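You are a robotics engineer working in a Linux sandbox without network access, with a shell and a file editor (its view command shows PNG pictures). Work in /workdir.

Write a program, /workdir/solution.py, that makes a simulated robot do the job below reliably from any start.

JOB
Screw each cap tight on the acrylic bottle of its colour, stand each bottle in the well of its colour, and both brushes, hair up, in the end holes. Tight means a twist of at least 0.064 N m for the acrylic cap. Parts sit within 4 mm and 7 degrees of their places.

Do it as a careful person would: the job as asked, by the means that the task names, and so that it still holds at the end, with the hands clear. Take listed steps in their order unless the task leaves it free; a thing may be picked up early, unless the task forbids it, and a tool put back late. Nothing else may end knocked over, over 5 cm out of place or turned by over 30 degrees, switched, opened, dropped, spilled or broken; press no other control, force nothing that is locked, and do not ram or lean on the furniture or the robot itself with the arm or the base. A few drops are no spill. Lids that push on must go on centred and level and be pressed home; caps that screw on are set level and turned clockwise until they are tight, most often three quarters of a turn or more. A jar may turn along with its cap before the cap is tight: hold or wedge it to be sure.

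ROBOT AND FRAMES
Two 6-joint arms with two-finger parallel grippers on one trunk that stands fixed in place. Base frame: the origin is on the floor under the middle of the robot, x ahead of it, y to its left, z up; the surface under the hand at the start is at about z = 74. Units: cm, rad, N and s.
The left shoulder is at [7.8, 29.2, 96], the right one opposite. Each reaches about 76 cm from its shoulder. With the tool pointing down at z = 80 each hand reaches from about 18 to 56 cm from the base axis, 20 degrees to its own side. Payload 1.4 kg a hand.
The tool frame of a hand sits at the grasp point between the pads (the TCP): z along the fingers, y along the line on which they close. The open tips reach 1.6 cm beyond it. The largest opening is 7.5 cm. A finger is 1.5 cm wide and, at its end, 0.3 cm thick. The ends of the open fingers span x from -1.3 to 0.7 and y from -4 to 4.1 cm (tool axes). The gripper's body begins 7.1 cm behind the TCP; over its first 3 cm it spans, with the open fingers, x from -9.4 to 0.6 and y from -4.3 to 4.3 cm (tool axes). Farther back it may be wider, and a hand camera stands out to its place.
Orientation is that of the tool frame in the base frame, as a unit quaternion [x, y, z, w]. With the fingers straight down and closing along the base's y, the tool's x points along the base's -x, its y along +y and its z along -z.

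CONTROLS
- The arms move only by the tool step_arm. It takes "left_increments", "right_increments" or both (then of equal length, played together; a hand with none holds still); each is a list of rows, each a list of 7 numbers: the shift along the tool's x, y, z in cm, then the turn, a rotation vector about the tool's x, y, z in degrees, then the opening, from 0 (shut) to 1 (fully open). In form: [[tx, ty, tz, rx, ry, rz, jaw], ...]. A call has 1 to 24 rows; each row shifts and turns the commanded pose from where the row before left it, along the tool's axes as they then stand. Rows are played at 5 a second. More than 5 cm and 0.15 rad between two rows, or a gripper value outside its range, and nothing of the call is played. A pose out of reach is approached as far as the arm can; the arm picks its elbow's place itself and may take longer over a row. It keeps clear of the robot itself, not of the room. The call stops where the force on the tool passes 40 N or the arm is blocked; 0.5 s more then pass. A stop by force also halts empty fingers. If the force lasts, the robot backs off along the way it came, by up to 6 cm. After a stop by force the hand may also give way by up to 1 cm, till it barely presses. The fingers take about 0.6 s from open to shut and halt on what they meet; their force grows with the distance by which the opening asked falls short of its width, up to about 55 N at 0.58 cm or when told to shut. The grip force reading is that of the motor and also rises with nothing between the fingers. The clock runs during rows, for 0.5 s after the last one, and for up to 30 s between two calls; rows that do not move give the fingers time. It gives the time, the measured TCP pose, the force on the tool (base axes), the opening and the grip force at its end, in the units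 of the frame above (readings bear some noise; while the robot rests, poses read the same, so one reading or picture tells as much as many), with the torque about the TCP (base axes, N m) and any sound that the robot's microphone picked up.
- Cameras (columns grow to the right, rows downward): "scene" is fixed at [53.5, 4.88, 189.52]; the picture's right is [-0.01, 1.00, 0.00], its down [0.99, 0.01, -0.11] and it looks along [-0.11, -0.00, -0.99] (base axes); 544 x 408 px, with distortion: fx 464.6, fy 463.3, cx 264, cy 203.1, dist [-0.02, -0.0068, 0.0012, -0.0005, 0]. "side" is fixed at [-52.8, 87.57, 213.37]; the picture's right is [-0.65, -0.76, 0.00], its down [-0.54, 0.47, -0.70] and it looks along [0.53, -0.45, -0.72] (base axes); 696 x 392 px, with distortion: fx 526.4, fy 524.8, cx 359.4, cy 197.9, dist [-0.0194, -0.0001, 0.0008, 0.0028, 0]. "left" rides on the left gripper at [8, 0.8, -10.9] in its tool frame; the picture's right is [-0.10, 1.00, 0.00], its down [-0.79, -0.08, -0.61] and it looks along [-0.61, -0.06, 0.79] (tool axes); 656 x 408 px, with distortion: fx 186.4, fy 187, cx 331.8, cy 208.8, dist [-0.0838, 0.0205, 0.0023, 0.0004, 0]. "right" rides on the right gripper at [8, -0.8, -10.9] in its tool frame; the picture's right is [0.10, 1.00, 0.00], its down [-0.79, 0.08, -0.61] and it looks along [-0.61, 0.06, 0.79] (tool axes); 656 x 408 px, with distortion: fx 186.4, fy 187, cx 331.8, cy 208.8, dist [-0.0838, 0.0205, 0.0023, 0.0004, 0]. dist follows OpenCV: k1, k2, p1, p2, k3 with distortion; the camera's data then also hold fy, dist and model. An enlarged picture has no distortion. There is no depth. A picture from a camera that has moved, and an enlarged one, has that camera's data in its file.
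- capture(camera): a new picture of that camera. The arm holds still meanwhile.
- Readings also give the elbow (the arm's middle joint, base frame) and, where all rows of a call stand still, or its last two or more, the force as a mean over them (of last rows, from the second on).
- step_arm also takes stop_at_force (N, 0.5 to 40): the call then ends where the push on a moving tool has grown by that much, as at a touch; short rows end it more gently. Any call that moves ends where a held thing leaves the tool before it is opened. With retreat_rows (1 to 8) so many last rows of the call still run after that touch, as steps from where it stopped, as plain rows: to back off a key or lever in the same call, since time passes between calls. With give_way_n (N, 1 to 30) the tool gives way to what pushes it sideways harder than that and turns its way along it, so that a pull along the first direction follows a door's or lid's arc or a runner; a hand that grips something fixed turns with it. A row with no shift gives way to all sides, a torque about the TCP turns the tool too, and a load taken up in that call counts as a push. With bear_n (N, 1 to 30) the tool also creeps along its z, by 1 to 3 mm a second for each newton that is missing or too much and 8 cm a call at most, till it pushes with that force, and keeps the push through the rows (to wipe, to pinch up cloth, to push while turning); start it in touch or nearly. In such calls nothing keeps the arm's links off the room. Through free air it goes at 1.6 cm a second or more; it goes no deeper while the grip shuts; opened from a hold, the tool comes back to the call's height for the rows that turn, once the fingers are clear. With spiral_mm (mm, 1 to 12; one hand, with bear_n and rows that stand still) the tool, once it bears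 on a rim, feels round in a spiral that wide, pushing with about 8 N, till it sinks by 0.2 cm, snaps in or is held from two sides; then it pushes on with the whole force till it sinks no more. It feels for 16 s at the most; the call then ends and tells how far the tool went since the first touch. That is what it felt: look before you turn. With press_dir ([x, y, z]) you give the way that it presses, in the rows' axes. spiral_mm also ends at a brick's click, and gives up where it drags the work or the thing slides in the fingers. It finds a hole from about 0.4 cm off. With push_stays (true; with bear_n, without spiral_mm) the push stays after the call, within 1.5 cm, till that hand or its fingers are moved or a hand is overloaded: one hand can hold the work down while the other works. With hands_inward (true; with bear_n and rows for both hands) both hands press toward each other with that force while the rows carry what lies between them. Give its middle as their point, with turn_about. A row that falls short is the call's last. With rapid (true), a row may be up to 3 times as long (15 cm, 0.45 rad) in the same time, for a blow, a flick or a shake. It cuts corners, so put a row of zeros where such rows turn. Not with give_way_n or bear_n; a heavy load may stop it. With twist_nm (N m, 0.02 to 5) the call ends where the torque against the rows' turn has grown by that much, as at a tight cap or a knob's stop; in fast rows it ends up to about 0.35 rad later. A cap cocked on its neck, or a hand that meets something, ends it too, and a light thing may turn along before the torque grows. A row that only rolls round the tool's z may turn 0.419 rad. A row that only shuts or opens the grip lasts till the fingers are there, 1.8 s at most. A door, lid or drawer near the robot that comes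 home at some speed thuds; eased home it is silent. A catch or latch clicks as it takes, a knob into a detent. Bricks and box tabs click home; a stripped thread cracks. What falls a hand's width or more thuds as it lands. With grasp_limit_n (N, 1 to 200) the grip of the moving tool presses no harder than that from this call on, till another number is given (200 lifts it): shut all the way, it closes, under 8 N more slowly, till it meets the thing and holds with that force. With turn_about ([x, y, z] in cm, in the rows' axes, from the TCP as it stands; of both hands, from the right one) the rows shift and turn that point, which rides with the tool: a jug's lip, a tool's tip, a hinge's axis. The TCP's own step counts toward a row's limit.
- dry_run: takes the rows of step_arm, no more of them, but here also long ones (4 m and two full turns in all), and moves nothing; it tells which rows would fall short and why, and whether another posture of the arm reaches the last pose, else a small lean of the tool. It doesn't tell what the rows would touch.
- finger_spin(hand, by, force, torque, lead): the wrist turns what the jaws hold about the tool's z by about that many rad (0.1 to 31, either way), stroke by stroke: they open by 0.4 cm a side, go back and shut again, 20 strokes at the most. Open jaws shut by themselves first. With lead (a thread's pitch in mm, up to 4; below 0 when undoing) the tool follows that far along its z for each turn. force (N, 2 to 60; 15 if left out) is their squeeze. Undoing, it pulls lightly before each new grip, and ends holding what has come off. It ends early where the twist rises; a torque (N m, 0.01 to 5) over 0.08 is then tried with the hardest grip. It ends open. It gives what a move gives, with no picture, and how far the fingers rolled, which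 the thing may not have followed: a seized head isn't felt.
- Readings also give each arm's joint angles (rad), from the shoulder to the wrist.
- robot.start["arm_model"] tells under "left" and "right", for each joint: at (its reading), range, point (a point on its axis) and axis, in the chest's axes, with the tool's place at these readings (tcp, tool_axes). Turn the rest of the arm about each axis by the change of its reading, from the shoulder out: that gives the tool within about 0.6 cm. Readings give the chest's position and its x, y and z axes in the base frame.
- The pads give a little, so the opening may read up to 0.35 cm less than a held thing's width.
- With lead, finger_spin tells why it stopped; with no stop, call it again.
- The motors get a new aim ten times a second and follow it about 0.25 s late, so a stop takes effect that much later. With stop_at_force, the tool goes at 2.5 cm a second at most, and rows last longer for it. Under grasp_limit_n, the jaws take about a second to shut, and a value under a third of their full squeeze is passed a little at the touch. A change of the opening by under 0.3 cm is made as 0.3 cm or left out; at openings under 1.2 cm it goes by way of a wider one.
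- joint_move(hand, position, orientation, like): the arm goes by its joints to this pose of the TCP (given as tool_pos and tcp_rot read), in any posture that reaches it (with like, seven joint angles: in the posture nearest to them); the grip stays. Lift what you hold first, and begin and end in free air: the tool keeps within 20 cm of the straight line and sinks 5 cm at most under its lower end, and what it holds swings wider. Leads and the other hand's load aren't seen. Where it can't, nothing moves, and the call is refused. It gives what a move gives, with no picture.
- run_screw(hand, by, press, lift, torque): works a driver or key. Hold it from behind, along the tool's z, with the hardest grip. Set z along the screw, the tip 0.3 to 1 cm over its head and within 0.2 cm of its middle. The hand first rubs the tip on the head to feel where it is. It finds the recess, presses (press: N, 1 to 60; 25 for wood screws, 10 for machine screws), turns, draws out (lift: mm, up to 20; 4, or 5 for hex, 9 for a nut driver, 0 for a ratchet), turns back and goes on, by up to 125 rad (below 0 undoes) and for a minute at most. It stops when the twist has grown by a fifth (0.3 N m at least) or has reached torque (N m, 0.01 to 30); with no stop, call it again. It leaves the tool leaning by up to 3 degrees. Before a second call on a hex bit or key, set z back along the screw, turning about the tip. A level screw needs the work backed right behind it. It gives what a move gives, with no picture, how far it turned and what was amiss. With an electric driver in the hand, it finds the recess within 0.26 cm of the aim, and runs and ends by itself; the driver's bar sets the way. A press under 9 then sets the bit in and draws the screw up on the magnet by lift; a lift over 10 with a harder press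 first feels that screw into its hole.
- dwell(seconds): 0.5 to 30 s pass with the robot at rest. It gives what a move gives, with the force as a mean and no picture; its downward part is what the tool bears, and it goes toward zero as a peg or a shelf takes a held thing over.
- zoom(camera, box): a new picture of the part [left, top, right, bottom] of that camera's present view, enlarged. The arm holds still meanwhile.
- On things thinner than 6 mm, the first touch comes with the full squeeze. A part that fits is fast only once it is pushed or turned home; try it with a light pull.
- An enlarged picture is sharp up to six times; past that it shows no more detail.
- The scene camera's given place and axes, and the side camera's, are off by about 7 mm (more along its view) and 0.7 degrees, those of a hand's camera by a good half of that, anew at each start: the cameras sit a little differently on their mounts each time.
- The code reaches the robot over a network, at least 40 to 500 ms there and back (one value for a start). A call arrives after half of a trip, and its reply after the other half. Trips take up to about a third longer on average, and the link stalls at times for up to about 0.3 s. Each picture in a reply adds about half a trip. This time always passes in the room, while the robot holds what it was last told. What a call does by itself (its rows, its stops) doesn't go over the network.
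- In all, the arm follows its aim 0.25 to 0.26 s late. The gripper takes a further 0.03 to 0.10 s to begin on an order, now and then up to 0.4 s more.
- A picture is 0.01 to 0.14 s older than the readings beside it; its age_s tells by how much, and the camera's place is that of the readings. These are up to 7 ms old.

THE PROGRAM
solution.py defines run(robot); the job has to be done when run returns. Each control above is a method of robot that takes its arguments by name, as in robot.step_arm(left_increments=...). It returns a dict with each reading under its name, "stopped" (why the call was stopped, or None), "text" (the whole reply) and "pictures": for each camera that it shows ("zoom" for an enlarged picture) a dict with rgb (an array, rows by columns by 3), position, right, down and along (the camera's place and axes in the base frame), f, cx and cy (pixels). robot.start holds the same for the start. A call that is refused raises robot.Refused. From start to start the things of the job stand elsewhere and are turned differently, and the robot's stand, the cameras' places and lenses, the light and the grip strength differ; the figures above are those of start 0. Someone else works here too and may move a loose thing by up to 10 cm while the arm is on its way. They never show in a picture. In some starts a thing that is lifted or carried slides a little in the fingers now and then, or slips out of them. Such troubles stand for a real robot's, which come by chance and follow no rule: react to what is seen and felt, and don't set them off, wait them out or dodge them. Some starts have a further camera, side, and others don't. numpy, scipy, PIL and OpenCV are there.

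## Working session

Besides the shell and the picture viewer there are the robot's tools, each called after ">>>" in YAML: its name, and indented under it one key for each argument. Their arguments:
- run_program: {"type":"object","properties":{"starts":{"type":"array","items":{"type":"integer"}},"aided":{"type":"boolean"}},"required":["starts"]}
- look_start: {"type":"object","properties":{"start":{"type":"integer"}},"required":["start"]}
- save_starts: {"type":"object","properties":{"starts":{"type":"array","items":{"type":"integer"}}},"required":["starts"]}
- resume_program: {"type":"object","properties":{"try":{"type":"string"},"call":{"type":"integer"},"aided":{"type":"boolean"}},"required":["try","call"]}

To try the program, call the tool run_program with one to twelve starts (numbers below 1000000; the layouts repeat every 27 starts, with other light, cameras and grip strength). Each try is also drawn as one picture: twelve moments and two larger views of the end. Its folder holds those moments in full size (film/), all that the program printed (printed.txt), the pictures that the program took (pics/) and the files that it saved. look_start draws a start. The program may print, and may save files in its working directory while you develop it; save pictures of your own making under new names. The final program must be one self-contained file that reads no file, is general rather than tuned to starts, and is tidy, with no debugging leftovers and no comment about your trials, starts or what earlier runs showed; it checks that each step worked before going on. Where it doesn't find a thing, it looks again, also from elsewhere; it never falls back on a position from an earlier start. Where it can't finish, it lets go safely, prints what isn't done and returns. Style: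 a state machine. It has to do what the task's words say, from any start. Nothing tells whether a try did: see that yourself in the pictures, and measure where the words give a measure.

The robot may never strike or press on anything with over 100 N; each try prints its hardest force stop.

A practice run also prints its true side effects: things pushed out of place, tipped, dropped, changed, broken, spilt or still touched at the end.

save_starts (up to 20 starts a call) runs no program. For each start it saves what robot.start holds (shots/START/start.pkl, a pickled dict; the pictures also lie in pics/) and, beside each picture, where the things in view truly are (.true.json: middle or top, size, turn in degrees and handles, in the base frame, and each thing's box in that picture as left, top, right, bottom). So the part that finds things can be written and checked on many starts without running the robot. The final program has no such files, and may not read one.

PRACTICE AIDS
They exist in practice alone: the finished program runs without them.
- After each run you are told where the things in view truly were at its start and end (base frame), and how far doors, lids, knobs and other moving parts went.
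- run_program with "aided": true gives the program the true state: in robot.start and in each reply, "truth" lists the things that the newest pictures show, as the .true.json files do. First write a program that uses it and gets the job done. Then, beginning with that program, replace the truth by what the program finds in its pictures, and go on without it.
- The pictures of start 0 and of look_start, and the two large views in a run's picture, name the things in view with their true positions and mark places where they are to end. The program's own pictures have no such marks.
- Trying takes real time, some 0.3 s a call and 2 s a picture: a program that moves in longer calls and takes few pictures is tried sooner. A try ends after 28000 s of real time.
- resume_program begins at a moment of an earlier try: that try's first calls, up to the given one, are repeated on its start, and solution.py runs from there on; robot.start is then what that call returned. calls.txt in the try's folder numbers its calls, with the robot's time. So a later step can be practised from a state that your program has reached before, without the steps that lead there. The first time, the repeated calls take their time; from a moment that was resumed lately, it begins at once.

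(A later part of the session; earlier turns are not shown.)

View /workdir/runs/038_start421/film.png

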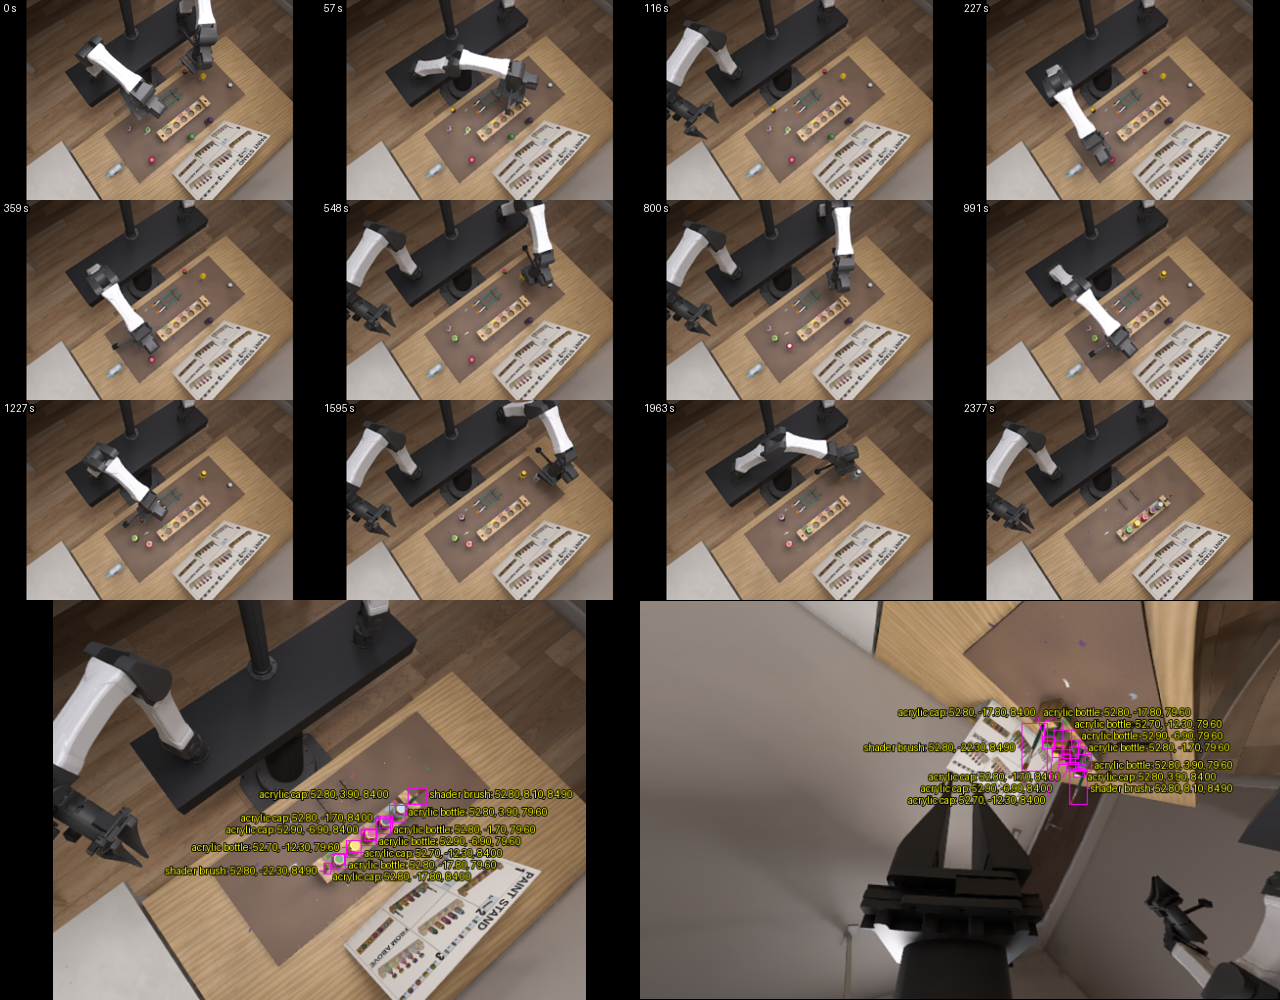

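```bash
cd /workdir && cat parts/90_hands*
```

```text
# ------------------------------------------------------------------ skills

BODY_FORCE, HARDEST_GRIP = 25, 200      # N
SEATING_PUSH = 6
TAPS = (0.15, -0.15, 0)                 # cm beside the measured middle of a neck at which a cap is tried
RIM_BIASES = (0.1, 0.35, -0.2, 0.6)     # cm toward the camera at which a well or a hole is tried
TURNING_PUSH, HARDEST_PUSH = 27, 33     # N; the push wedges a bottle on the board, so that it doesn't turn along
TWIST, LAST_TWIST = 0.068, 0.09         # N m at which a stroke ends: at first, and once the cap is felt to be tight
PITCH = 0.3                             # cm that a cap sinks in one turn
THREAD = 2 * np.pi * (CAP_SET - CAP_TIGHT) / PITCH
SLACKS = np.array([0.001, 0.3])         # cm by which a hand's own view, and the other hand's, may be off
LOAD_SPREADS = [(0.06, 0.1, 0.1, 0.008, 0.015),       # of a load that has stayed as it was,
                (0.1, 0.4, 0.4, 0.008, 0.015),        # of one that has slid,
                (0.1, 0.5, 0.6, 0.02, 0.2)]           # and of one that has turned, too
TCP = np.zeros(3)


class Worker(Surveyor):
    """Takes things, sets them down and turns caps, checking each step by camera and by feel."""

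    def come_over(self, arm, q, place):
        """Take a hand high above joint angles, and check that the things round a place are still there."""
        way = rise(arm, q, CEILING)
        if way is None:
            raise Trouble(f"the {arm.name} arm can't come down there")
        self.move(arm, way[-1])
        view = arm.camera.look(np.vstack([cube(place, 11), cube(arm.pose()[0], 3)]))
        for thing in self.scene.things():
            if thing.middle is not None and norm(thing.middle - place) < 24:
                sighting = refit(self.scene, thing, [view], self.rng, arm.load_solids(0.6))
                if sighting and sighting.is_absent():
                    self.scene.lose(thing)
                    raise Trouble(f"{thing} is no longer where it was")
        return view

    def inspect(self, arm, thing, view=None, shapes=None, watched=False):
        """Measure a resting thing from close by; where that shows too little, with the other hand's help."""
        views, faint = [view or arm.camera.look(thing.corners(1))], None
        solids, guess = self.scene.solids([thing]) + arm.load_solids(), self.scene.settled(thing)
        for shift, helped in ((0.25, watched), (0.8, watched), (0.25, True)):
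            if helped and len(views) == 1:
                views.append(self.watch(arm, thing.corners(1)))
            sighting = max((fit_thing(guess.shaped(shape), views, solids, resting_spread(guess, shift), self.rng,
                                      slack=SLACKS[:len(views)]) for shape in shapes or thing.looks()),
                           key=Sighting.merit)
            if sighting.fits():
                return thing.update(sighting.thing)
            if not faint and shift < 0.5 and sighting.bears_out():
                faint = sighting
        if faint:
            thing.update(faint.thing)
        elif not sighting.is_screened():
            self.scene.lose(thing)
            raise Trouble(f"{thing} is not to be seen where it should be")

    def check_ends(self, arm, bottle):
        """Make sure that the ends of a lying bottle, which look much alike from afar, have not been mixed up."""
        views, solids = [arm.camera.look(bottle.corners(2))], self.scene.solids([bottle])
        kept, swapped = (fit_thing(guess, views, solids, resting_spread(guess, 0.25), self.rng)
                         for guess in (bottle, bottle.put(bottle.at(SHOULDER), -bottle.axis)))
        if swapped.fits() and swapped.merit() > kept.merit() + 0.05:
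            bottle.update(swapped.thing)
            raise Trouble(f"{bottle} lies the other way round")

    def inspect_load(self, arm, view):
        """Measure how a thing lies in the fingers; gives how far its ends have slid, or None if it isn't made out."""
        before, pose, load = arm.load, arm.pose(), arm.carried()
        for views in ([view, self.watch(arm, load.corners(1))], [view]):
            best, *looser = (fit_thing(load, views, self.scene.solids(), spread, self.rng, pose[1][:, 1],
                                       SLACKS[:len(views)]) for spread in LOAD_SPREADS)
            for sighting in looser:
                if sighting.fit.share() > best.fit.share() + 0.07 and sighting.fit.count() > best.fit.count():
                    best = sighting
            if best.fits():
                arm.load = best.thing.seen_from(*pose)
                return norm(arm.load.at([0, before.shape.length]) - before.at([0, before.shape.length])).max()
        return None

    def approach(self, arm, tcp, axes, thing, width):
        """Bring the open jaws to just short of a grasp."""
        q = arm.joints(tcp - BACK_OFF * axes[:, 2], axes)
        self.come_over(arm, q, thing.middle)
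        arm.grip(width + JAW_ROOM)
        self.move(arm, q, 2.0)

    def close_on(self, arm, tcp, axes, thing, width):
        if arm.settle(arm.glide(tcp, axes, 0.8), 0.09, TCP) > 0.45:
            arm.glide(tcp - BACK_OFF * axes[:, 2], axes)
            raise Trouble(f"the fingers don't get round {thing}")
        arm.grip(0, BODY_FORCE if width == BODY_GRIP[2] else HARDEST_GRIP, width)
        if abs(arm.gap + 0.1 - width) > 0.4:
            raise Trouble(f"the fingers have missed {thing}")

    def pick(self, transfer):
        arm, thing = transfer.arm, transfer.thing
        tcp, axes = arm.pose(transfer.pick)
        self.approach(arm, tcp, axes, thing, transfer.width)
        for _ in range(3):
            self.inspect(arm, thing)
            planned, (tcp, axes) = tcp, pose_to_hold(thing.righted(), transfer.held, axes)
            q, solids = arm.joints(tcp, axes), self.scene.obstacles(arm, [thing])
            if min(clearance(arm, q, gap, solids) for gap in (arm.gap, transfer.width)) < -0.15:
                raise Trouble(f"there is no room for the fingers at {thing}")
            if norm(tcp - planned) < 0.35:
                break
            arm.glide(tcp - BACK_OFF * axes[:, 2], axes)
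        if thing.is_lying() and thing.shape is not BRUSH:
            self.check_ends(arm, thing)
        self.close_on(arm, tcp, axes, thing, transfer.width)
        held = thing.seen_from(*arm.pose())
        arm.load = replace(held, middle=held.middle * [1, 0, 1], axis=unit(held.axis * [1, 0, 1]))
        thing.middle = None

    def hover(self, goal):
        """The height above a goal at which a load leaves a clear view of it."""
        return max(self.scene.depth_of(goal) + 1.6, 4.2)

    def bring(self, arm, goals):
        """Carry the load to a little above the handiest of some goals; gives that goal."""
        for _ in range(4):
            goal, q = handiest(self.scene, arm, goals)
            tcp, axes = arm.pose(q)
            above = arm.joints(tcp + self.hover(goal) * UP, axes)
            if (self.inspect_load(arm, self.come_over(arm, above, goal.middle)) or 0) < 0.5:
                self.move(arm, above, 2.0)
                return goal
        raise Trouble(f"{arm.load} keeps sliding in the fingers")

    def sight_home(self, arm, foot, view):
        """Where a well or a hole lies as against the load, in the hand's own view or else in the other hand's."""
        scene, load = self.scene, arm.carried()
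        stand = fit_stand(scene.stand, view, scene.clutter() + load.solids(), 0.25, self.rng)
        if stand:
            return stand.at(scene.stand.local(foot))
        view = self.watch(arm, np.vstack([load.corners(1), cube(foot, 8)]))
        if locate_camera(scene, view, (0.004, 0.2), self.rng):
            sighting = fit_thing(load, [view], scene.solids(), (0.2, 0.2, 0.2, 0.005, 0.005), self.rng)
            if sighting.fits():
                return foot - (sighting.thing.at(0) - load.at(0))
        raise Trouble("the stand is not to be seen where it should be")

    def line_up(self, arm, goal, onto=None):
        """Measure the load and its goal in one picture, with one just over the other; gives the tool's goal."""
        scene = self.scene
        for _ in range(4):
            target = onto.corners(0.5) if onto else cube(goal.at(scene.depth_of(goal)), 5 * scene.is_home(goal))
            view, seen = arm.camera.look(np.vstack([arm.carried().corners(0.8), target])), goal
            if self.inspect_load(arm, view) is None and (onto or scene.is_home(goal)):
                raise Trouble(f"{arm.load} is not to be seen in the fingers")
            if onto:
                self.inspect(arm, onto, view, [BOTTLE])
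                seen = goal.put(onto.at(CAP_SET))
            elif scene.is_home(goal):
                seen = goal.put(self.sight_home(arm, goal.at(0), view))
            tcp, axes = pose_to_hold(seen, arm.load, arm.pose()[1])
            if norm((arm.carried().at(0) - seen.at(0))[:2]) < 0.4:
                return tcp, axes
            arm.settle(arm.glide(tcp + self.hover(goal) * UP, axes), 0.15, arm.load.at(0))
        raise Trouble(f"{arm.load} can't be lined up with its place")

    def poise(self, arm, tcp, axes, depth):
        """Bring the load to rest just over the rim of its place."""
        if arm.settle(arm.glide(tcp + (depth + 0.35) * UP, axes, 0.6), 0.07 if depth else 0.2, arm.load.at(0)) > 0.8:
            raise Trouble(f"something is in the way of {arm.load}")

    def sink(self, arm, tcp, axes, depth):
        """Go down step by step, with a push where the load sticks; gives the height that is left."""
        for height in np.linspace(depth + 0.35, -0.12, int(depth / 0.8) + 2)[1:]:
            arm.glide(tcp + height * UP, axes, 0.4)
            if arm.pose()[0][2] - tcp[2] > height + 0.35:
                arm.glide(tcp + height * UP, axes, 0.4, SEATING_PUSH)
                miss = arm.pose()[0] - tcp - height * UP
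                if miss[2] > (0.35 if norm(miss[:2]) < 0.6 else -0.05):     # a load that tips on a rim drags the hand
                    break
        return arm.pose()[0][2] - tcp[2]

    def lower(self, arm, goal):
        """Take the load down to its goal; if it stays on a rim, lift it and try a little to one side."""
        depth = self.scene.depth_of(goal)
        for bias in RIM_BIASES:
            tcp, axes = self.line_up(arm, goal)
            tcp = tcp + bias * (depth > 0) * unit(axes @ TOWARD_CAMERA * [1, 1, 0])
            self.poise(arm, tcp, axes, depth)
            if self.sink(arm, tcp, axes, depth) < max(depth - 3, 0.5):
                return
            arm.glide(tcp + self.hover(goal) * UP, axes)
        raise Trouble(f"{arm.load} doesn't go into its place")

    def hanging(self, arm, bottle):
        """A bottle as it hangs from the cap in the hand, in tool axes; None if it has not come up with the cap."""
        cap, pose = arm.carried(), arm.pose()
        points = np.vstack([thing.corners(0.5) for thing in (bottle, cap)])
        views, solids = [arm.camera.look(points), self.watch(arm, points)], self.scene.solids([bottle]) + cap.solids()
        hung, firm = bottle.put(cap.at(-CAP_SET), cap.axis), (0.1, 0.1, 0.08, 0.015, 0.015)
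        standing, straight, askew = (fit_thing(guess, views, solids, spread, self.rng, pose[1][:, 1], SLACKS / 2)
                                     for guess, spread in ((bottle, firm), (hung, firm),
                                                           (hung, (0.1, 0.6, 0.15, 0.02, 0.13))))
        best = askew if askew.fit.share() > straight.fit.share() + 0.1 else straight
        return best.thing.seen_from(*pose) if best.fit.share() > 0.6 and best.merit() > standing.merit() else None

    def seat(self, arm, goal, bottle):
        """Tap the cap in the hand onto a bottle's neck, until a light pull shows that the thread has taken it."""
        depth = self.scene.depth_of(goal)
        for attempt in range(5):
            tcp, axes = self.line_up(arm, goal, bottle)
            bottle.capping, bottle.turned = True, 0.0
            sideways = unit(axes[:, attempt % 2] * [1, 1, 0])
            for shift in TAPS:
                spot = tcp + shift * (1 + attempt // 2) * sideways
                self.poise(arm, spot, axes, depth)
                arm.glide(spot + 0.15 * UP, axes, 0.4)
                arm.glide(spot - 0.05 * attempt * UP, axes, 0.4, SEATING_PUSH)
            for lift in (1.5 * UP + 0.8 * axes[:, 1], self.hover(goal) * UP):
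                arm.glide(tcp + 1.1 * UP, axes, 0.6)
                arm.glide(tcp + lift, axes, 0.6)
                held = self.hanging(arm, bottle)
                if held:
                    tcp, axes = pose_to_hold(bottle, held, axes)
                    arm.glide(tcp + 0.8 * UP, axes, 0.6)
                    arm.glide(tcp - 0.1 * UP, axes, 0.4)
                    return bottle.update(bottle.shaped(LOOSE))
        bottle.capping = False
        raise Trouble(f"{arm.load} doesn't take on its bottle")

    def let_go(self, arm):
        """Open the fingers a little and draw them back."""
        tcp, axes = arm.pose()
        arm.load = None
        arm.grip(arm.gap + RELEASE_ROOM)
        arm.glide(tcp - BACK_OFF * axes[:, 2], axes)

    def place(self, arm, thing, goals, onto=None):
        goal = self.bring(arm, goals)
        if onto:
            self.seat(arm, goal, onto)
        else:
            self.lower(arm, goal)
            thing.update(goal.righted())
        self.let_go(arm)
        self.inspect(arm, onto or thing, shapes=onto and SCREWING)

    def back_out(self, arm):
        """Draw a hand away from the robot's bar if it has been halted there."""
        tcp, axes = arm.pose()
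        if arm.fell_short and clearance(arm, arm.q, arm.gap, barred(arm), arm.load) < 1.5:
            arm.glide(tcp + [1.5, 0, 0], axes)

    def put_down_here(self, arm):
        """Lower the load until it touches whatever lies under it, and let go."""
        tcp, axes = arm.pose()
        path = arm.joints(tcp - np.arange(0, 50, 0.2)[:, None] * UP, axes)
        path = path[np.cumprod(joint_room(path) > -0.01) > 0]
        free = np.cumprod(clearance(arm, path, arm.gap, self.scene.obstacles(arm), arm.load) > 0.3).sum()
        with suppress(Trouble):
            arm.follow(np.vstack([arm.q, path[:free]]), 0.8)
            arm.send(arm.aims_along(np.vstack([arm.q, path[free:free + 6]]), 0.15, 0.05, 0)[:24], stop_at_force=8)
        self.let_go(arm)

    def stroke(self, arm, tcp, arc, push, twist):
        """Press the gripped cap down and turn it along an arc; gives the angle and whether the twist ended it."""
        sinking = np.outer(np.arange(len(arc)) * TURNING_STEP * PITCH / (2 * np.pi), UP)
        path = arm.joints(tcp - sinking, arc)
        arm.follow(path[:1], push=push)
        stopped = arm.send(arm.aims_along(path, 2.0, 0.125, push)[:24], twist_nm=twist)
        if stopped and "torque" not in stopped:
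            raise Trouble(f"the {arm.name} arm was stopped: {stopped}")
        angle = norm(to_vector(arm.pose()[1] @ arc[0].T))
        if not stopped:
            arm.follow(path[-1:])
        arm.grip(CAP_GRIP[2] + JAW_ROOM)
        if stopped:
            arm.anchor()
        arm.follow(arm.joints(tcp, arc[min(int(angle / TURNING_STEP), len(arc) - 1)::-1]))
        return angle, bool(stopped)

    def tighten(self, bottle, arm, arc):
        """Turn a cap stroke by stroke to the end of its thread, until the twist has ended the strokes repeatedly."""
        height, depth, width, _ = CAP_GRIP
        self.approach(arm, bottle.at(bottle.shape.rim + height + depth), arc[0], bottle, width)
        stops = 0
        while stops < 3 and bottle.turned < THREAD + 2.6:
            self.inspect(arm, bottle, shapes=SCREWING)
            tcp, left = bottle.at(bottle.shape.rim + height + depth), THREAD - bottle.turned
            self.close_on(arm, tcp, arc[0], bottle, width)
            steps = 3 if stops else max(int(left / TURNING_STEP) + 2, 3)
            push = HARDEST_PUSH if stops or left <= 0 else TURNING_PUSH
            angle, stopped = self.stroke(arm, tcp, arc[:steps + 1], push, LAST_TWIST if stops else TWIST)
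            bottle.turned += angle
            stops = stops + stopped if stopped or left < 0.7 else 0
        arm.glide(arm.pose()[0] + BACK_OFF * UP, arc[0])
        self.inspect(arm, bottle, shapes=SCREWING, watched=True)
        if not stops or bottle.shape not in SCREWING[-2:]:
            bottle.turned = THREAD * (CAP_SET - bottle.shape.rim) / (CAP_SET - CAP_TIGHT)
            raise Trouble(f"the cap on {bottle} has not come tight")
        bottle.update(bottle.shaped(CAPPED))
        bottle.capping = False
```

```bash
cd /workdir && wc -l runs/038_start421/calls.txt && head -5 runs/038_start421/calls.txt | cut -c1-300 && grep -n -i "torque\|twist" runs/038_start421/calls.txt | cut -c1-200 | tail -70
```

```text
1534 runs/038_start421/calls.txt
1 0.8 s joint_move
2 1.5 s joint_move
3 5.5 s step_arm
4 9.9 s step_arm
5 9.9 s zoom
```

>>> run_program:
  starts: [483,484,485,486,487,488,489,490,491,492,493,494]
  aided: false

```text
start 483: the program ran to its end; ended at 2415 s after 1284 calls; force stops 0; side effects: none; picture: runs/039_start483/film.png
truly, at the start (base frame, cm): acrylic bottle middle [26.3, -37.0, 79.0], turned 69.0 degrees; acrylic bottle middle [26.9, 34.8, 79.0], turned -166.0 degrees; acrylic bottle middle [39.4, -41.0, 79.0], turned -66.0 degrees; acrylic bottle middle [25.9, 29.3, 79.0], turned 166.0 degrees; acrylic bottle middle [50.0, 14.0, 79.0], turned 19.0 degrees; shader brush middle [26.0, -1.7, 76.3], turned -1.0 degrees; shader brush middle [30.8, -1.7, 76.3], turned -1.0 degrees; acrylic cap middle [46.2, 35.9, 75.6], turned 44.0 degrees; acrylic cap middle [54.2, -6.7, 75.6], turned 142.0 degrees; acrylic cap middle [20.3, 30.1, 75.4], turned 115.0 degrees; acrylic cap middle [29.7, -42.9, 75.4],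 turned 128.0 degrees; acrylic cap middle [25.5, -14.7, 75.6], turned -124.0 degrees; paint stand middle [42.6, -2.0, 77.9], turned -90.0 degrees; painting board middle [38.0, -2.0, 75.1], turned -90.0 degrees
truly, at the end (base frame, cm): acrylic bottle middle [43.0, 8.8, 79.6], turned 49.0 degrees; acrylic bottle middle [42.8, 3.3, 79.6], turned -139.0 degrees; acrylic bottle middle [42.8, -2.1, 79.6], turned -22.0 degrees; acrylic bottle middle [43.0, -7.3, 79.6], turned 90.0 degrees; acrylic bottle middle [42.9, -12.8, 79.6], turned -29.0 degrees; shader brush middle [42.9, -17.3, 84.9], turned -1.0 degrees; shader brush middle [42.9, 13.3, 84.9], turned -45.0 degrees; acrylic cap middle [43.0, 8.8, 84.0], turned 158.0 degrees; acrylic cap middle [42.8, 3.3, 84.0], turned -9.0 degrees; acrylic cap middle [42.8, -2.1, 84.0], turned -34.0 degrees; acrylic cap middle [43.0, -7.3, 84.0], turned -38.0 degrees; acrylic cap middle [42.9, -12.8, 84.0], turned -112.0 degrees
PICK: the cap of well 4 is not to be seen where it should be
PLACE: the left arm was stopped: stopped in row 7 (left hand): the held thing left the tool; the commanded pose is now the measured one
RECOVER: the left hand can't set down the bottle as it holds it
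RECOVER: the left hand can't set down the bottle as it holds it
RECOVER: the left hand can't set down the bottle as it holds it
All caps are tight, and all bottles and brushes stand in their places.

start 484: the program ran to its end; ended at 2054 s after 1098 calls; force stops 0; side effects: none; picture: runs/039_start484/film.png
truly, at the start (base frame, cm): acrylic bottle middle [47.6, -20.9, 79.0], turned -178.0 degrees; acrylic bottle middle [22.4, 27.2, 79.0], turned -82.0 degrees; acrylic bottle middle [41.0, -32.7, 79.0], turned -168.0 degrees; acrylic bottle middle [49.5, 5.1, 79.0], turned -127.0 degrees; acrylic bottle middle [22.2, 40.8, 79.0], turned -3.0 degrees; shader brush middle [26.0, 3.3, 76.3], turned -1.0 degrees; shader brush middle [30.8, 3.3, 76.3], turned -1.0 degrees; acrylic cap middle [37.3, 25.4, 75.6], turned -172.0 degrees; acrylic cap middle [40.1, -27.0, 75.6], turned -28.0 degrees; acrylic cap middle [35.8, 34.7, 75.6], turned 177.0 degrees; acrylic cap middle [20.4, -14.3, 75.4], turned -83.0 degrees; acrylic cap middle [36.2, -6.5, 75.6], turned -157.0 degrees; paint stand middle [42.6, 3.0, 77.9], turned -90.0 degrees; painting board middle [38.0, 3.0, 75.1], turned -90.0 degrees; paint stand leaflet middle [68.5, 6.7, 87.3], turned -96.0 degrees
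truly, at the end (base frame, cm): acrylic bottle middle [42.9, 13.8, 79.6], turned 121.0 degrees; acrylic bottle middle [42.9, 8.3, 79.6], turned -96.0 degrees; acrylic bottle middle [43.0, 2.8, 79.6], turned -42.0 degrees; acrylic bottle middle [42.9, -2.4, 79.6], turned -139.0 degrees; acrylic bottle middle [43.0, -7.8, 79.6], turned -58.0 degrees; shader brush middle [43.0, -12.3, 84.9], turned 0.0 degrees; shader brush middle [42.9, 18.2, 84.9], turned -31.0 degrees; acrylic cap middle [42.9, 13.8, 84.0], turned 113.0 degrees; acrylic cap middle [42.9, 8.3, 84.0], turned -72.0 degrees; acrylic cap middle [43.0, 2.8, 84.0], turned -130.0 degrees; acrylic cap middle [42.9, -2.4, 84.0], turned -78.0 degrees; acrylic cap middle [43.0, -7.8, 84.0], turned -33.0 degrees
All caps are tight, and all bottles and brushes stand in their places.

start 485: the program ran to its end; ended at 1929 s after 1142 calls; force stops 0; side effects: none; picture: runs/039_start485/film.png
truly, at the start (base frame, cm): acrylic bottle middle [43.6, -27.5, 79.0], turned -93.0 degrees; acrylic bottle middle [50.3, 5.3, 79.0], turned 89.0 degrees; acrylic bottle middle [21.8, -33.0, 79.0], turned -98.0 degrees; acrylic bottle middle [52.2, 21.5, 79.0], turned 31.0 degrees; acrylic bottle middle [60.7, -11.0, 79.0], turned -40.0 degrees; shader brush middle [34.8, -1.9, 76.3], turned -46.0 degrees; shader brush middle [38.2, -5.3, 76.3], turned -46.0 degrees; acrylic cap middle [36.8, 6.1, 75.6], turned -114.0 degrees; acrylic cap middle [19.2, -15.3, 75.6], turned 154.0 degrees; acrylic cap middle [63.9, 9.6, 75.6], turned 166.0 degrees; acrylic cap middle [25.2, -24.6, 75.6], turned 113.0 degrees; acrylic cap middle [41.4, -34.1, 75.6], turned 92.0 degrees; paint stand middle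 [46.4, -13.9, 77.9], turned -135.0 degrees; painting board middle [43.1, -10.6, 75.1], turned -135.0 degrees; paint stand leaflet middle [67.1, -28.5, 87.3], turned -136.0 degrees
truly, at the end (base frame, cm): acrylic bottle middle [54.1, -6.5, 79.6], turned -64.0 degrees; acrylic bottle middle [50.4, -10.6, 79.6], turned -179.0 degrees; acrylic bottle middle [46.5, -14.1, 79.6], turned -163.0 degrees; acrylic bottle middle [42.7, -18.0, 79.6], turned -60.0 degrees; acrylic bottle middle [38.9, -21.9, 79.6], turned -95.0 degrees; shader brush middle [57.3, -3.4, 84.9], turned -15.0 degrees; shader brush middle [35.7, -25.0, 84.9], turned -45.0 degrees; acrylic cap middle [54.1, -6.5, 84.0], turned 170.0 degrees; acrylic cap middle [50.4, -10.6, 84.0], turned 137.0 degrees; acrylic cap middle [46.5, -14.1, 84.0], turned 58.0 degrees; acrylic cap middle [42.7, -18.0, 84.0], turned 155.0 degrees; acrylic cap middle [38.9, -21.9, 84.0], turned 84.0 degrees
PICK: the cap of well 4 is not to be seen where it should be
All caps are tight, and all bottles and brushes stand in their places.

start 486: the program ran to its end; ended at 2219 s after 1252 calls; force stops 0; side effects: none; picture: runs/039_start486/film.png
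truly, at the start (base frame, cm): acrylic bottle middle [39.0, -31.0, 79.0], turned 178.0 degrees; acrylic bottle middle [55.5, 17.2, 79.0], turned -157.0 degrees; acrylic bottle middle [32.7, -36.3, 79.0], turned 143.0 degrees; acrylic bottle middle [39.6, 49.9, 75.7], turned 176.0 degrees; acrylic bottle middle [47.3, 35.9, 79.0], turned 0.0 degrees; shader brush middle [31.0, 3.3, 76.3], turned -1.0 degrees; shader brush middle [35.8, 3.3, 76.3], turned -1.0 degrees; acrylic cap middle [60.1, 22.9, 75.5], turned 9.0 degrees; acrylic cap middle [34.0, -20.2, 75.6], turned 165.0 degrees; acrylic cap middle [40.3, 18.3, 75.6], turned 125.0 degrees; acrylic cap middle [49.6, -29.9, 75.6], turned 10.0 degrees; acrylic cap middle [54.3, -5.1, 75.6], turned -61.0 degrees; painting board middle [43.0, 3.0, 75.1], turned -90.0 degrees; paint stand middle [47.6, 3.0, 77.9], turned -90.0 degrees
truly, at the end (base frame, cm): acrylic bottle middle [47.8, 13.7, 79.6], turned 119.0 degrees; acrylic bottle middle [48.0, 8.4, 79.6], turned 94.0 degrees; acrylic bottle middle [47.8, 3.0, 79.6], turned -109.0 degrees; acrylic bottle middle [48.0, -2.5, 79.6], turned 40.0 degrees; acrylic bottle middle [47.9, -7.9, 79.6], turned -15.0 degrees; shader brush middle [47.8, -12.3, 84.9], turned 1.0 degrees; shader brush middle [47.9, 18.3, 84.9], turned -15.0 degrees; acrylic cap middle [47.8, 13.7, 84.0], turned -145.0 degrees; acrylic cap middle [48.0, 8.4, 84.0], turned 86.0 degrees; acrylic cap middle [47.8, 3.0, 84.0], turned 69.0 degrees; acrylic cap middle [48.0, -2.5, 84.0], turned 7.0 degrees; acrylic cap middle [47.9, -7.9, 84.0], turned -31.0 degrees
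PLACE: the left arm was stopped: stopped in row 5 (left hand): the held thing left the tool; the commanded pose is now the measured one
PLACE: the right arm was stopped: stopped in row 5 (right hand): the held thing left the tool; the commanded pose is now the measured one
All caps are tight, and all bottles and brushes stand in their places.

start 487: the program ran to its end; ended at 2130 s after 1187 calls; force stops 0; side effects: none; picture: runs/039_start487/film.png
truly, at the start (base frame, cm): acrylic bottle middle [28.8, -26.7, 79.0], turned 78.0 degrees; acrylic bottle middle [40.6, 17.3, 79.0], turned -66.0 degrees; acrylic bottle middle [54.8, -22.6, 79.0], turned -35.0 degrees; acrylic bottle middle [35.3, 37.7, 79.0], turned 142.0 degrees; acrylic bottle middle [30.9, 28.3, 79.0], turned 83.0 degrees; shader brush middle [31.0, 3.3, 76.3], turned -1.0 degrees; shader brush middle [35.8, 3.3, 76.3], turned -1.0 degrees; acrylic cap middle [45.7, 22.7, 75.6], turned 104.0 degrees; acrylic cap middle [60.0, 1.3, 75.5], turned -79.0 degrees; acrylic cap middle [45.2, 29.4, 75.6], turned 102.0 degrees; acrylic cap middle [26.0, -0.1, 75.5], turned 169.0 degrees; acrylic cap middle [48.7, -27.1, 75.6], turned 96.0 degrees; painting board middle [43.0, 3.0, 75.1], turned -90.0 degrees; paint stand middle [47.6, 3.0, 77.9], turned -90.0 degrees
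truly, at the end (base frame, cm): acrylic bottle middle [47.9, 13.9, 79.6], turned -90.0 degrees; acrylic bottle middle [47.9, 8.3, 79.6], turned -44.0 degrees; acrylic bottle middle [47.9, 3.0, 79.6], turned 71.0 degrees; acrylic bottle middle [47.9, -2.3, 79.6], turned 45.0 degrees; acrylic bottle middle [48.0, -7.8, 79.6], turned 133.0 degrees; shader brush middle [47.7, -12.1, 84.9], turned 1.0 degrees; shader brush middle [48.0, 18.3, 84.9], turned 0.0 degrees; acrylic cap middle [47.9, 13.9, 84.0], turned 87.0 degrees; acrylic cap middle [47.9, 8.3, 84.0], turned -41.0 degrees; acrylic cap middle [47.9, 3.0, 84.0], turned 0.0 degrees; acrylic cap middle [47.9, -2.3, 84.0], turned -63.0 degrees; acrylic cap middle [48.0, -7.8, 84.0], turned 11.0 degrees
PLACE: the left arm was stopped: stopped in row 5 (left hand): the held thing left the tool; the commanded pose is now the measured one
PLACE: the left arm was stopped: stopped in row 7 (left hand): the held thing left the tool; the commanded pose is now the measured one
All caps are tight, and all bottles and brushes stand in their places.

start 488: the program ran to its end; ended at 2232 s after 1134 calls; force stops 0; side effects: none; picture: runs/039_start488/film.png
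truly, at the start (base frame, cm): acrylic bottle middle [57.5, -4.3, 79.0], turned 109.0 degrees; acrylic bottle middle [40.7, 41.3, 79.0], turned -31.0 degrees; acrylic bottle middle [30.7, -35.0, 79.0], turned -47.0 degrees; acrylic bottle middle [33.7, 27.5, 79.0], turned 140.0 degrees; acrylic bottle middle [50.5, 33.1, 79.0], turned 89.0 degrees; shader brush middle [31.0, 3.3, 76.3], turned -1.0 degrees; shader brush middle [35.8, 3.3, 76.3], turned -1.0 degrees; acrylic cap middle [32.1, -11.0, 75.6], turned -27.0 degrees; acrylic cap middle [39.5, -31.0, 75.6], turned 132.0 degrees; acrylic cap middle [56.4, 19.0, 75.6], turned -172.0 degrees; acrylic cap middle [32.8, -17.4, 75.6], turned 142.0 degrees; acrylic cap middle [41.4, -19.4, 75.6], turned 103.0 degrees; painting board middle [43.0, 3.0, 75.1], turned -90.0 degrees; paint stand middle [47.6, 3.0, 77.9], turned -90.0 degrees
truly, at the end (base frame, cm): acrylic bottle middle [47.9, 13.7, 79.6], turned 28.0 degrees; acrylic bottle middle [47.8, 8.4, 79.6], turned 1.0 degrees; acrylic bottle middle [47.8, 2.9, 79.6], turned 12.0 degrees; acrylic bottle middle [47.8, -2.4, 79.6], turned 42.0 degrees; acrylic bottle middle [47.9, -7.8, 79.6], turned 130.0 degrees; shader brush middle [48.1, -12.2, 84.9], turned 0.0 degrees; shader brush middle [47.7, 18.4, 84.9], turned 0.0 degrees; acrylic cap middle [47.9, 13.7, 84.0], turned 141.0 degrees; acrylic cap middle [47.8, 8.4, 84.0], turned -1.0 degrees; acrylic cap middle [47.8, 2.9, 84.0], turned 113.0 degrees; acrylic cap middle [47.8, -2.3, 84.0], turned -16.0 degrees; acrylic cap middle [47.9, -7.8, 84.0], turned -155.0 degrees
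PICK: the cap of well 5 is not to be seen where it should be
All caps are tight, and all bottles and brushes stand in their places.

start 489: the program ran to its end; ended at 1966 s after 1213 calls; force stops 0; side effects: none; picture: runs/039_start489/film.png
truly, at the start (base frame, cm): acrylic bottle middle [63.1, -0.4, 79.0], turned 145.0 degrees; acrylic bottle middle [54.3, 41.0, 79.0], turned -41.0 degrees; acrylic bottle middle [39.6, -32.8, 79.0], turned -100.0 degrees; acrylic bottle middle [51.8, 28.1, 79.0], turned -157.0 degrees; acrylic bottle middle [35.9, 27.6, 79.0], turned -34.0 degrees; shader brush middle [36.0, 3.3, 76.3], turned -1.0 degrees; shader brush middle [40.8, 3.3, 76.3], turned -1.0 degrees; acrylic cap middle [40.0, 43.5, 75.6], turned 177.0 degrees; acrylic cap middle [63.8, -10.6, 75.6], turned -171.0 degrees; acrylic cap middle [35.0, 37.8, 75.6], turned 50.0 degrees; acrylic cap middle [55.2, -19.7, 75.6], turned 104.0 degrees; acrylic cap middle [55.7, -29.3, 75.6], turned -81.0 degrees; painting board middle [48.0, 3.0, 75.1], turned -90.0 degrees; paint stand middle [52.6, 3.0, 77.9], turned -90.0 degrees
truly, at the end (base frame, cm): acrylic bottle middle [52.9, 13.7, 79.6], turned -125.0 degrees; acrylic bottle middle [53.0, 8.3, 79.6], turned -151.0 degrees; acrylic bottle middle [52.9, 3.0, 79.6], turned -97.0 degrees; acrylic bottle middle [52.9, -2.4, 79.6], turned 144.0 degrees; acrylic bottle middle [52.9, -7.8, 79.6], turned -61.0 degrees; shader brush middle [52.9, -12.4, 84.9], turned 1.0 degrees; shader brush middle [52.9, 18.3, 84.9], turned -10.0 degrees; acrylic cap middle [52.9, 13.7, 84.0], turned -113.0 degrees; acrylic cap middle [53.0, 8.3, 84.0], turned -132.0 degrees; acrylic cap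 middle [52.9, 3.0, 84.0], turned -78.0 degrees; acrylic cap middle [52.9, -2.4, 84.0], turned 148.0 degrees; acrylic cap middle [52.9, -7.8, 84.0], turned 132.0 degrees
PLACE: the left arm can't reach that far
All caps are tight, and all bottles and brushes stand in their places.

start 490: the program ran to its end; ended at 2029 s after 1172 calls; force stops 0; side effects: none; picture: runs/039_start490/film.png
truly, at the start (base frame, cm): acrylic bottle middle [26.4, -21.4, 79.0], turned 47.0 degrees; acrylic bottle middle [51.9, 17.5, 79.0], turned -150.0 degrees; acrylic bottle middle [27.0, -11.7, 79.0], turned -90.0 degrees; acrylic bottle middle [31.0, 33.4, 79.0], turned -74.0 degrees; acrylic bottle middle [51.4, 36.2, 79.0], turned -113.0 degrees; shader brush middle [26.0, 8.3, 76.3], turned -1.0 degrees; shader brush middle [30.8, 8.3, 76.3], turned -1.0 degrees; acrylic cap middle [55.0, 26.3, 75.5], turned -22.0 degrees; acrylic cap middle [20.5, -18.6, 75.4], turned -142.0 degrees; acrylic cap middle [30.6, 43.2, 75.6], turned 78.0 degrees; acrylic cap middle [35.5, -13.6, 75.6], turned 16.0 degrees; acrylic cap middle [21.0, 8.9, 75.5], turned -61.0 degrees; painting board middle [38.0, 8.0, 75.1], turned -90.0 degrees; paint stand middle [42.6, 8.0, 77.9], turned -90.0 degrees; paint stand leaflet middle [69.7, -1.3, 87.3], turned -99.0 degrees
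truly, at the end (base frame, cm): acrylic bottle middle [42.8, 18.7, 79.6], turned 171.0 degrees; acrylic bottle middle [43.0, 13.4, 79.6], turned 166.0 degrees; acrylic bottle middle [42.9, 7.9, 79.6], turned 149.0 degrees; acrylic bottle middle [43.0, 2.4, 79.6], turned 108.0 degrees; acrylic bottle middle [42.9, -2.9, 79.6], turned 173.0 degrees; shader brush middle [42.9, 23.2, 84.9], turned -30.0 degrees; shader brush middle [42.9, -7.4, 84.9], turned -2.0 degrees; acrylic cap middle [42.8, 18.7, 84.0], turned 55.0 degrees; acrylic cap middle [43.0, 13.4, 84.0], turned -173.0 degrees; acrylic cap middle [42.9, 7.9, 84.0], turned 122.0 degrees; acrylic cap middle [43.0, 2.4, 84.0], turned -99.0 degrees; acrylic cap middle [42.9, -2.9, 84.0], turned -79.0 degrees
PLACE: the left arm was stopped: stopped in row 7 (left hand): the held thing left the tool; the commanded pose is now the measured one
RECOVER: the left hand can't set down the bottle as it holds it
RECOVER: the left hand can't set down the bottle as it holds it
RECOVER: the left hand can't set down the bottle as it holds it
All caps are tight, and all bottles and brushes stand in their places.

start 491: the program ran to its end; ended at 2258 s after 1191 calls; force stops 0; side effects: none; picture: runs/039_start491/film.png
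truly, at the start (base frame, cm): acrylic bottle middle [54.4, -15.8, 79.0], turned -151.0 degrees; acrylic bottle middle [29.6, 10.1, 79.0], turned -1.0 degrees; acrylic bottle middle [47.2, -30.7, 79.0], turned -180.0 degrees; acrylic bottle middle [49.6, 31.7, 79.0], turned 144.0 degrees; acrylic bottle middle [56.1, 17.7, 79.0], turned 4.0 degrees; shader brush middle [31.0, -6.7, 76.3], turned -1.0 degrees; shader brush middle [35.8, -6.7, 76.3], turned -1.0 degrees; acrylic cap middle [55.5, 1.8, 75.6], turned 170.0 degrees; acrylic cap middle [49.7, -41.6, 75.6], turned 175.0 degrees; acrylic cap middle [47.5, 15.8, 75.6], turned 122.0 degrees; acrylic cap middle [48.4, -35.5, 75.6], turned -106.0 degrees; acrylic cap middle [39.8, -47.7, 75.5], turned 85.0 degrees; painting board middle [43.0, -7.0, 75.1], turned -90.0 degrees; paint stand middle [47.6, -7.0, 77.9], turned -90.0 degrees
truly, at the end (base frame, cm): acrylic bottle middle [47.9, 3.7, 79.6], turned 82.0 degrees; acrylic bottle middle [47.8, -1.7, 79.6], turned -70.0 degrees; acrylic bottle middle [47.9, -7.1, 79.6], turned -77.0 degrees; acrylic bottle middle [47.9, -12.4, 79.6], turned 27.0 degrees; acrylic bottle middle [47.9, -17.7, 79.6], turned -143.0 degrees; shader brush middle [47.9, -22.3, 84.9], turned -15.0 degrees; shader brush middle [47.8, 8.1, 84.9], turned -1.0 degrees; acrylic cap middle [47.9, 3.7, 84.0], turned 28.0 degrees; acrylic cap middle [47.8, -1.7, 84.0], turned -179.0 degrees; acrylic cap middle [47.9, -7.1, 84.0], turned 149.0 degrees; acrylic cap middle [47.9, -12.4, 84.0], turned -118.0 degrees; acrylic cap middle [47.9, -17.7, 84.0], turned 107.0 degrees
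All caps are tight, and all bottles and brushes stand in their places.

start 492: the program ran to its end; ended at 2070 s after 998 calls; force stops 0; side effects: none; picture: runs/039_start492/film.png
truly, at the start (base frame, cm): acrylic bottle middle [27.0, -5.4, 79.0], turned -63.0 degrees; acrylic bottle middle [31.7, 55.2, 75.7], turned 175.0 degrees; acrylic bottle middle [31.5, -12.6, 79.0], turned -87.0 degrees; acrylic bottle middle [32.6, 34.3, 79.0], turned 108.0 degrees; acrylic bottle middle [48.9, 15.6, 79.0], turned 77.0 degrees; shader brush middle [21.0, 8.3, 76.3], turned -1.0 degrees; shader brush middle [25.8, 8.3, 76.3], turned -1.0 degrees; acrylic cap middle [20.6, 40.0, 75.6], turned -118.0 degrees; acrylic cap middle [17.3, -7.5, 75.6], turned -109.0 degrees; acrylic cap middle [39.4, 39.6, 75.6], turned -145.0 degrees; acrylic cap middle [31.0, -17.3, 75.6], turned 104.0 degrees; acrylic cap middle [24.3, -21.1, 75.6], turned -56.0 degrees; paint stand middle [37.6, 8.0, 77.9], turned -90.0 degrees; painting board middle [33.0, 8.0, 75.1], turned -90.0 degrees; paint stand leaflet middle [67.9, 11.7, 87.3], turned -82.0 degrees
truly, at the end (base frame, cm): acrylic bottle middle [37.8, 18.7, 79.6], turned -79.0 degrees; acrylic bottle middle [38.0, 13.4, 79.6], turned 21.0 degrees; acrylic bottle middle [38.0, 7.9, 79.6], turned 87.0 degrees; acrylic bottle middle [38.0, 2.6, 79.6], turned 121.0 degrees; acrylic bottle middle [37.9, -2.8, 79.6], turned 96.0 degrees; shader brush middle [37.9, 23.5, 84.9], turned -27.0 degrees; shader brush middle [37.9, -7.4, 84.9], turned -5.0 degrees; acrylic cap middle [37.8, 18.7, 84.0], turned -150.0 degrees; acrylic cap middle [38.0, 13.4, 84.0], turned -87.0 degrees; acrylic cap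 middle [38.0, 7.9, 84.0], turned -152.0 degrees; acrylic cap middle [38.0, 2.6, 84.0], turned -123.0 degrees; acrylic cap middle [37.9, -2.8, 84.0], turned -21.0 degrees
All caps are tight, and all bottles and brushes stand in their places.

start 493: the program ran to its end; ended at 2509 s after 1434 calls; force stops 0; side effects: none; picture: runs/039_start493/film.png
truly, at the start (base frame, cm): acrylic bottle middle [27.4, -16.2, 79.0], turned 179.0 degrees; acrylic bottle middle [57.9, -2.5, 79.0], turned 56.0 degrees; acrylic bottle middle [39.3, -17.8, 79.0], turned 64.0 degrees; acrylic bottle middle [41.2, 20.1, 79.0], turned 76.0 degrees; acrylic bottle middle [36.3, 30.8, 79.0], turned -15.0 degrees; shader brush middle [31.0, -1.7, 76.3], turned -1.0 degrees; shader brush middle [35.8, -1.7, 76.3], turned -1.0 degrees; acrylic cap middle [26.9, 16.4, 75.6], turned 60.0 degrees; acrylic cap middle [57.4, -11.6, 75.6], turned 11.0 degrees; acrylic cap middle [31.7, 23.1, 75.6], turned 55.0 degrees; acrylic cap middle [28.2, -25.5, 75.6], turned 61.0 degrees; acrylic cap middle [36.1, -25.0, 75.6], turned -179.0 degrees; painting board middle [43.0, -2.0, 75.1], turned -90.0 degrees; paint stand middle [47.6, -2.0, 77.9], turned -90.0 degrees
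truly, at the end (base frame, cm): acrylic bottle middle [42.5, 8.9, 76.3], turned 3.0 degrees; acrylic bottle middle [47.9, 3.3, 79.6], turned 91.0 degrees; acrylic bottle middle [47.9, -2.1, 79.6], turned 65.0 degrees; acrylic bottle middle [47.9, -7.4, 79.6], turned 62.0 degrees; acrylic bottle middle [48.0, -12.9, 79.6], turned 6.0 degrees; shader brush middle [47.9, -17.3, 84.9], turned 1.0 degrees; shader brush middle [47.9, 13.2, 84.9], turned 90.0 degrees; acrylic cap middle [42.7, 4.5, 76.3], turned 3.0 degrees; acrylic cap middle [47.9, 3.3, 84.0], turned 83.0 degrees; acrylic cap middle [47.9, -2.1, 84.0], turned 5.0 degrees; acrylic cap middle [47.9, -7.4, 84.0], turned -117.0 degrees; acrylic cap middle [48.0, -12.9, 84.0], turned -38.0 degrees
PLACE: the left arm was stopped: stopped in row 10 (left hand): the held thing left the tool; the commanded pose is now the measured one
Not done: the bottle of well 5 is not in its place.

start 494: the program ran to its end; ended at 1783 s after 1106 calls; force stops 0; side effects: none; picture: runs/039_start494/film.png
truly, at the start (base frame, cm): acrylic bottle middle [61.7, 3.9, 79.0], turned -51.0 degrees; acrylic bottle middle [61.5, 30.5, 79.0], turned -73.0 degrees; acrylic bottle middle [45.3, -16.2, 79.0], turned 70.0 degrees; acrylic bottle middle [53.8, 47.6, 79.0], turned 169.0 degrees; acrylic bottle middle [37.5, 33.8, 79.0], turned 2.0 degrees; shader brush middle [36.0, 8.3, 76.3], turned -1.0 degrees; shader brush middle [40.8, 8.3, 76.3], turned -1.0 degrees; acrylic cap middle [30.6, -1.9, 75.4], turned 4.0 degrees; acrylic cap middle [47.9, -32.6, 75.5], turned 33.0 degrees; acrylic cap middle [31.0, 12.3, 75.5], turned -162.0 degrees; acrylic cap middle [34.8, -15.1, 75.6], turned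 -101.0 degrees; acrylic cap middle [51.3, -24.9, 75.6], turned -66.0 degrees; painting board middle [48.0, 8.0, 75.1], turned -90.0 degrees; paint stand middle [52.6, 8.0, 77.9], turned -90.0 degrees
truly, at the end (base frame, cm): acrylic bottle middle [52.8, 18.6, 79.6], turned -76.0 degrees; acrylic bottle middle [52.8, 13.3, 79.6], turned -41.0 degrees; acrylic bottle middle [52.9, 7.9, 79.6], turned 170.0 degrees; acrylic bottle middle [52.9, 2.5, 79.6], turned 96.0 degrees; acrylic bottle middle [52.8, -2.8, 79.6], turned -71.0 degrees; shader brush middle [52.8, -7.5, 84.9], turned 1.0 degrees; shader brush middle [53.0, 23.2, 84.9], turned 15.0 degrees; acrylic cap middle [52.8, 18.6, 84.0], turned 54.0 degrees; acrylic cap middle [52.8, 13.3, 84.0], turned -97.0 degrees; acrylic cap middle [52.9, 7.9, 84.0], turned 159.0 degrees; acrylic cap middle [52.9, 2.5, 84.0], turned -146.0 degrees; acrylic cap middle [52.8, -2.8, 84.0], turned 25.0 degrees
All caps are tight, and all bottles and brushes stand in their places.
```

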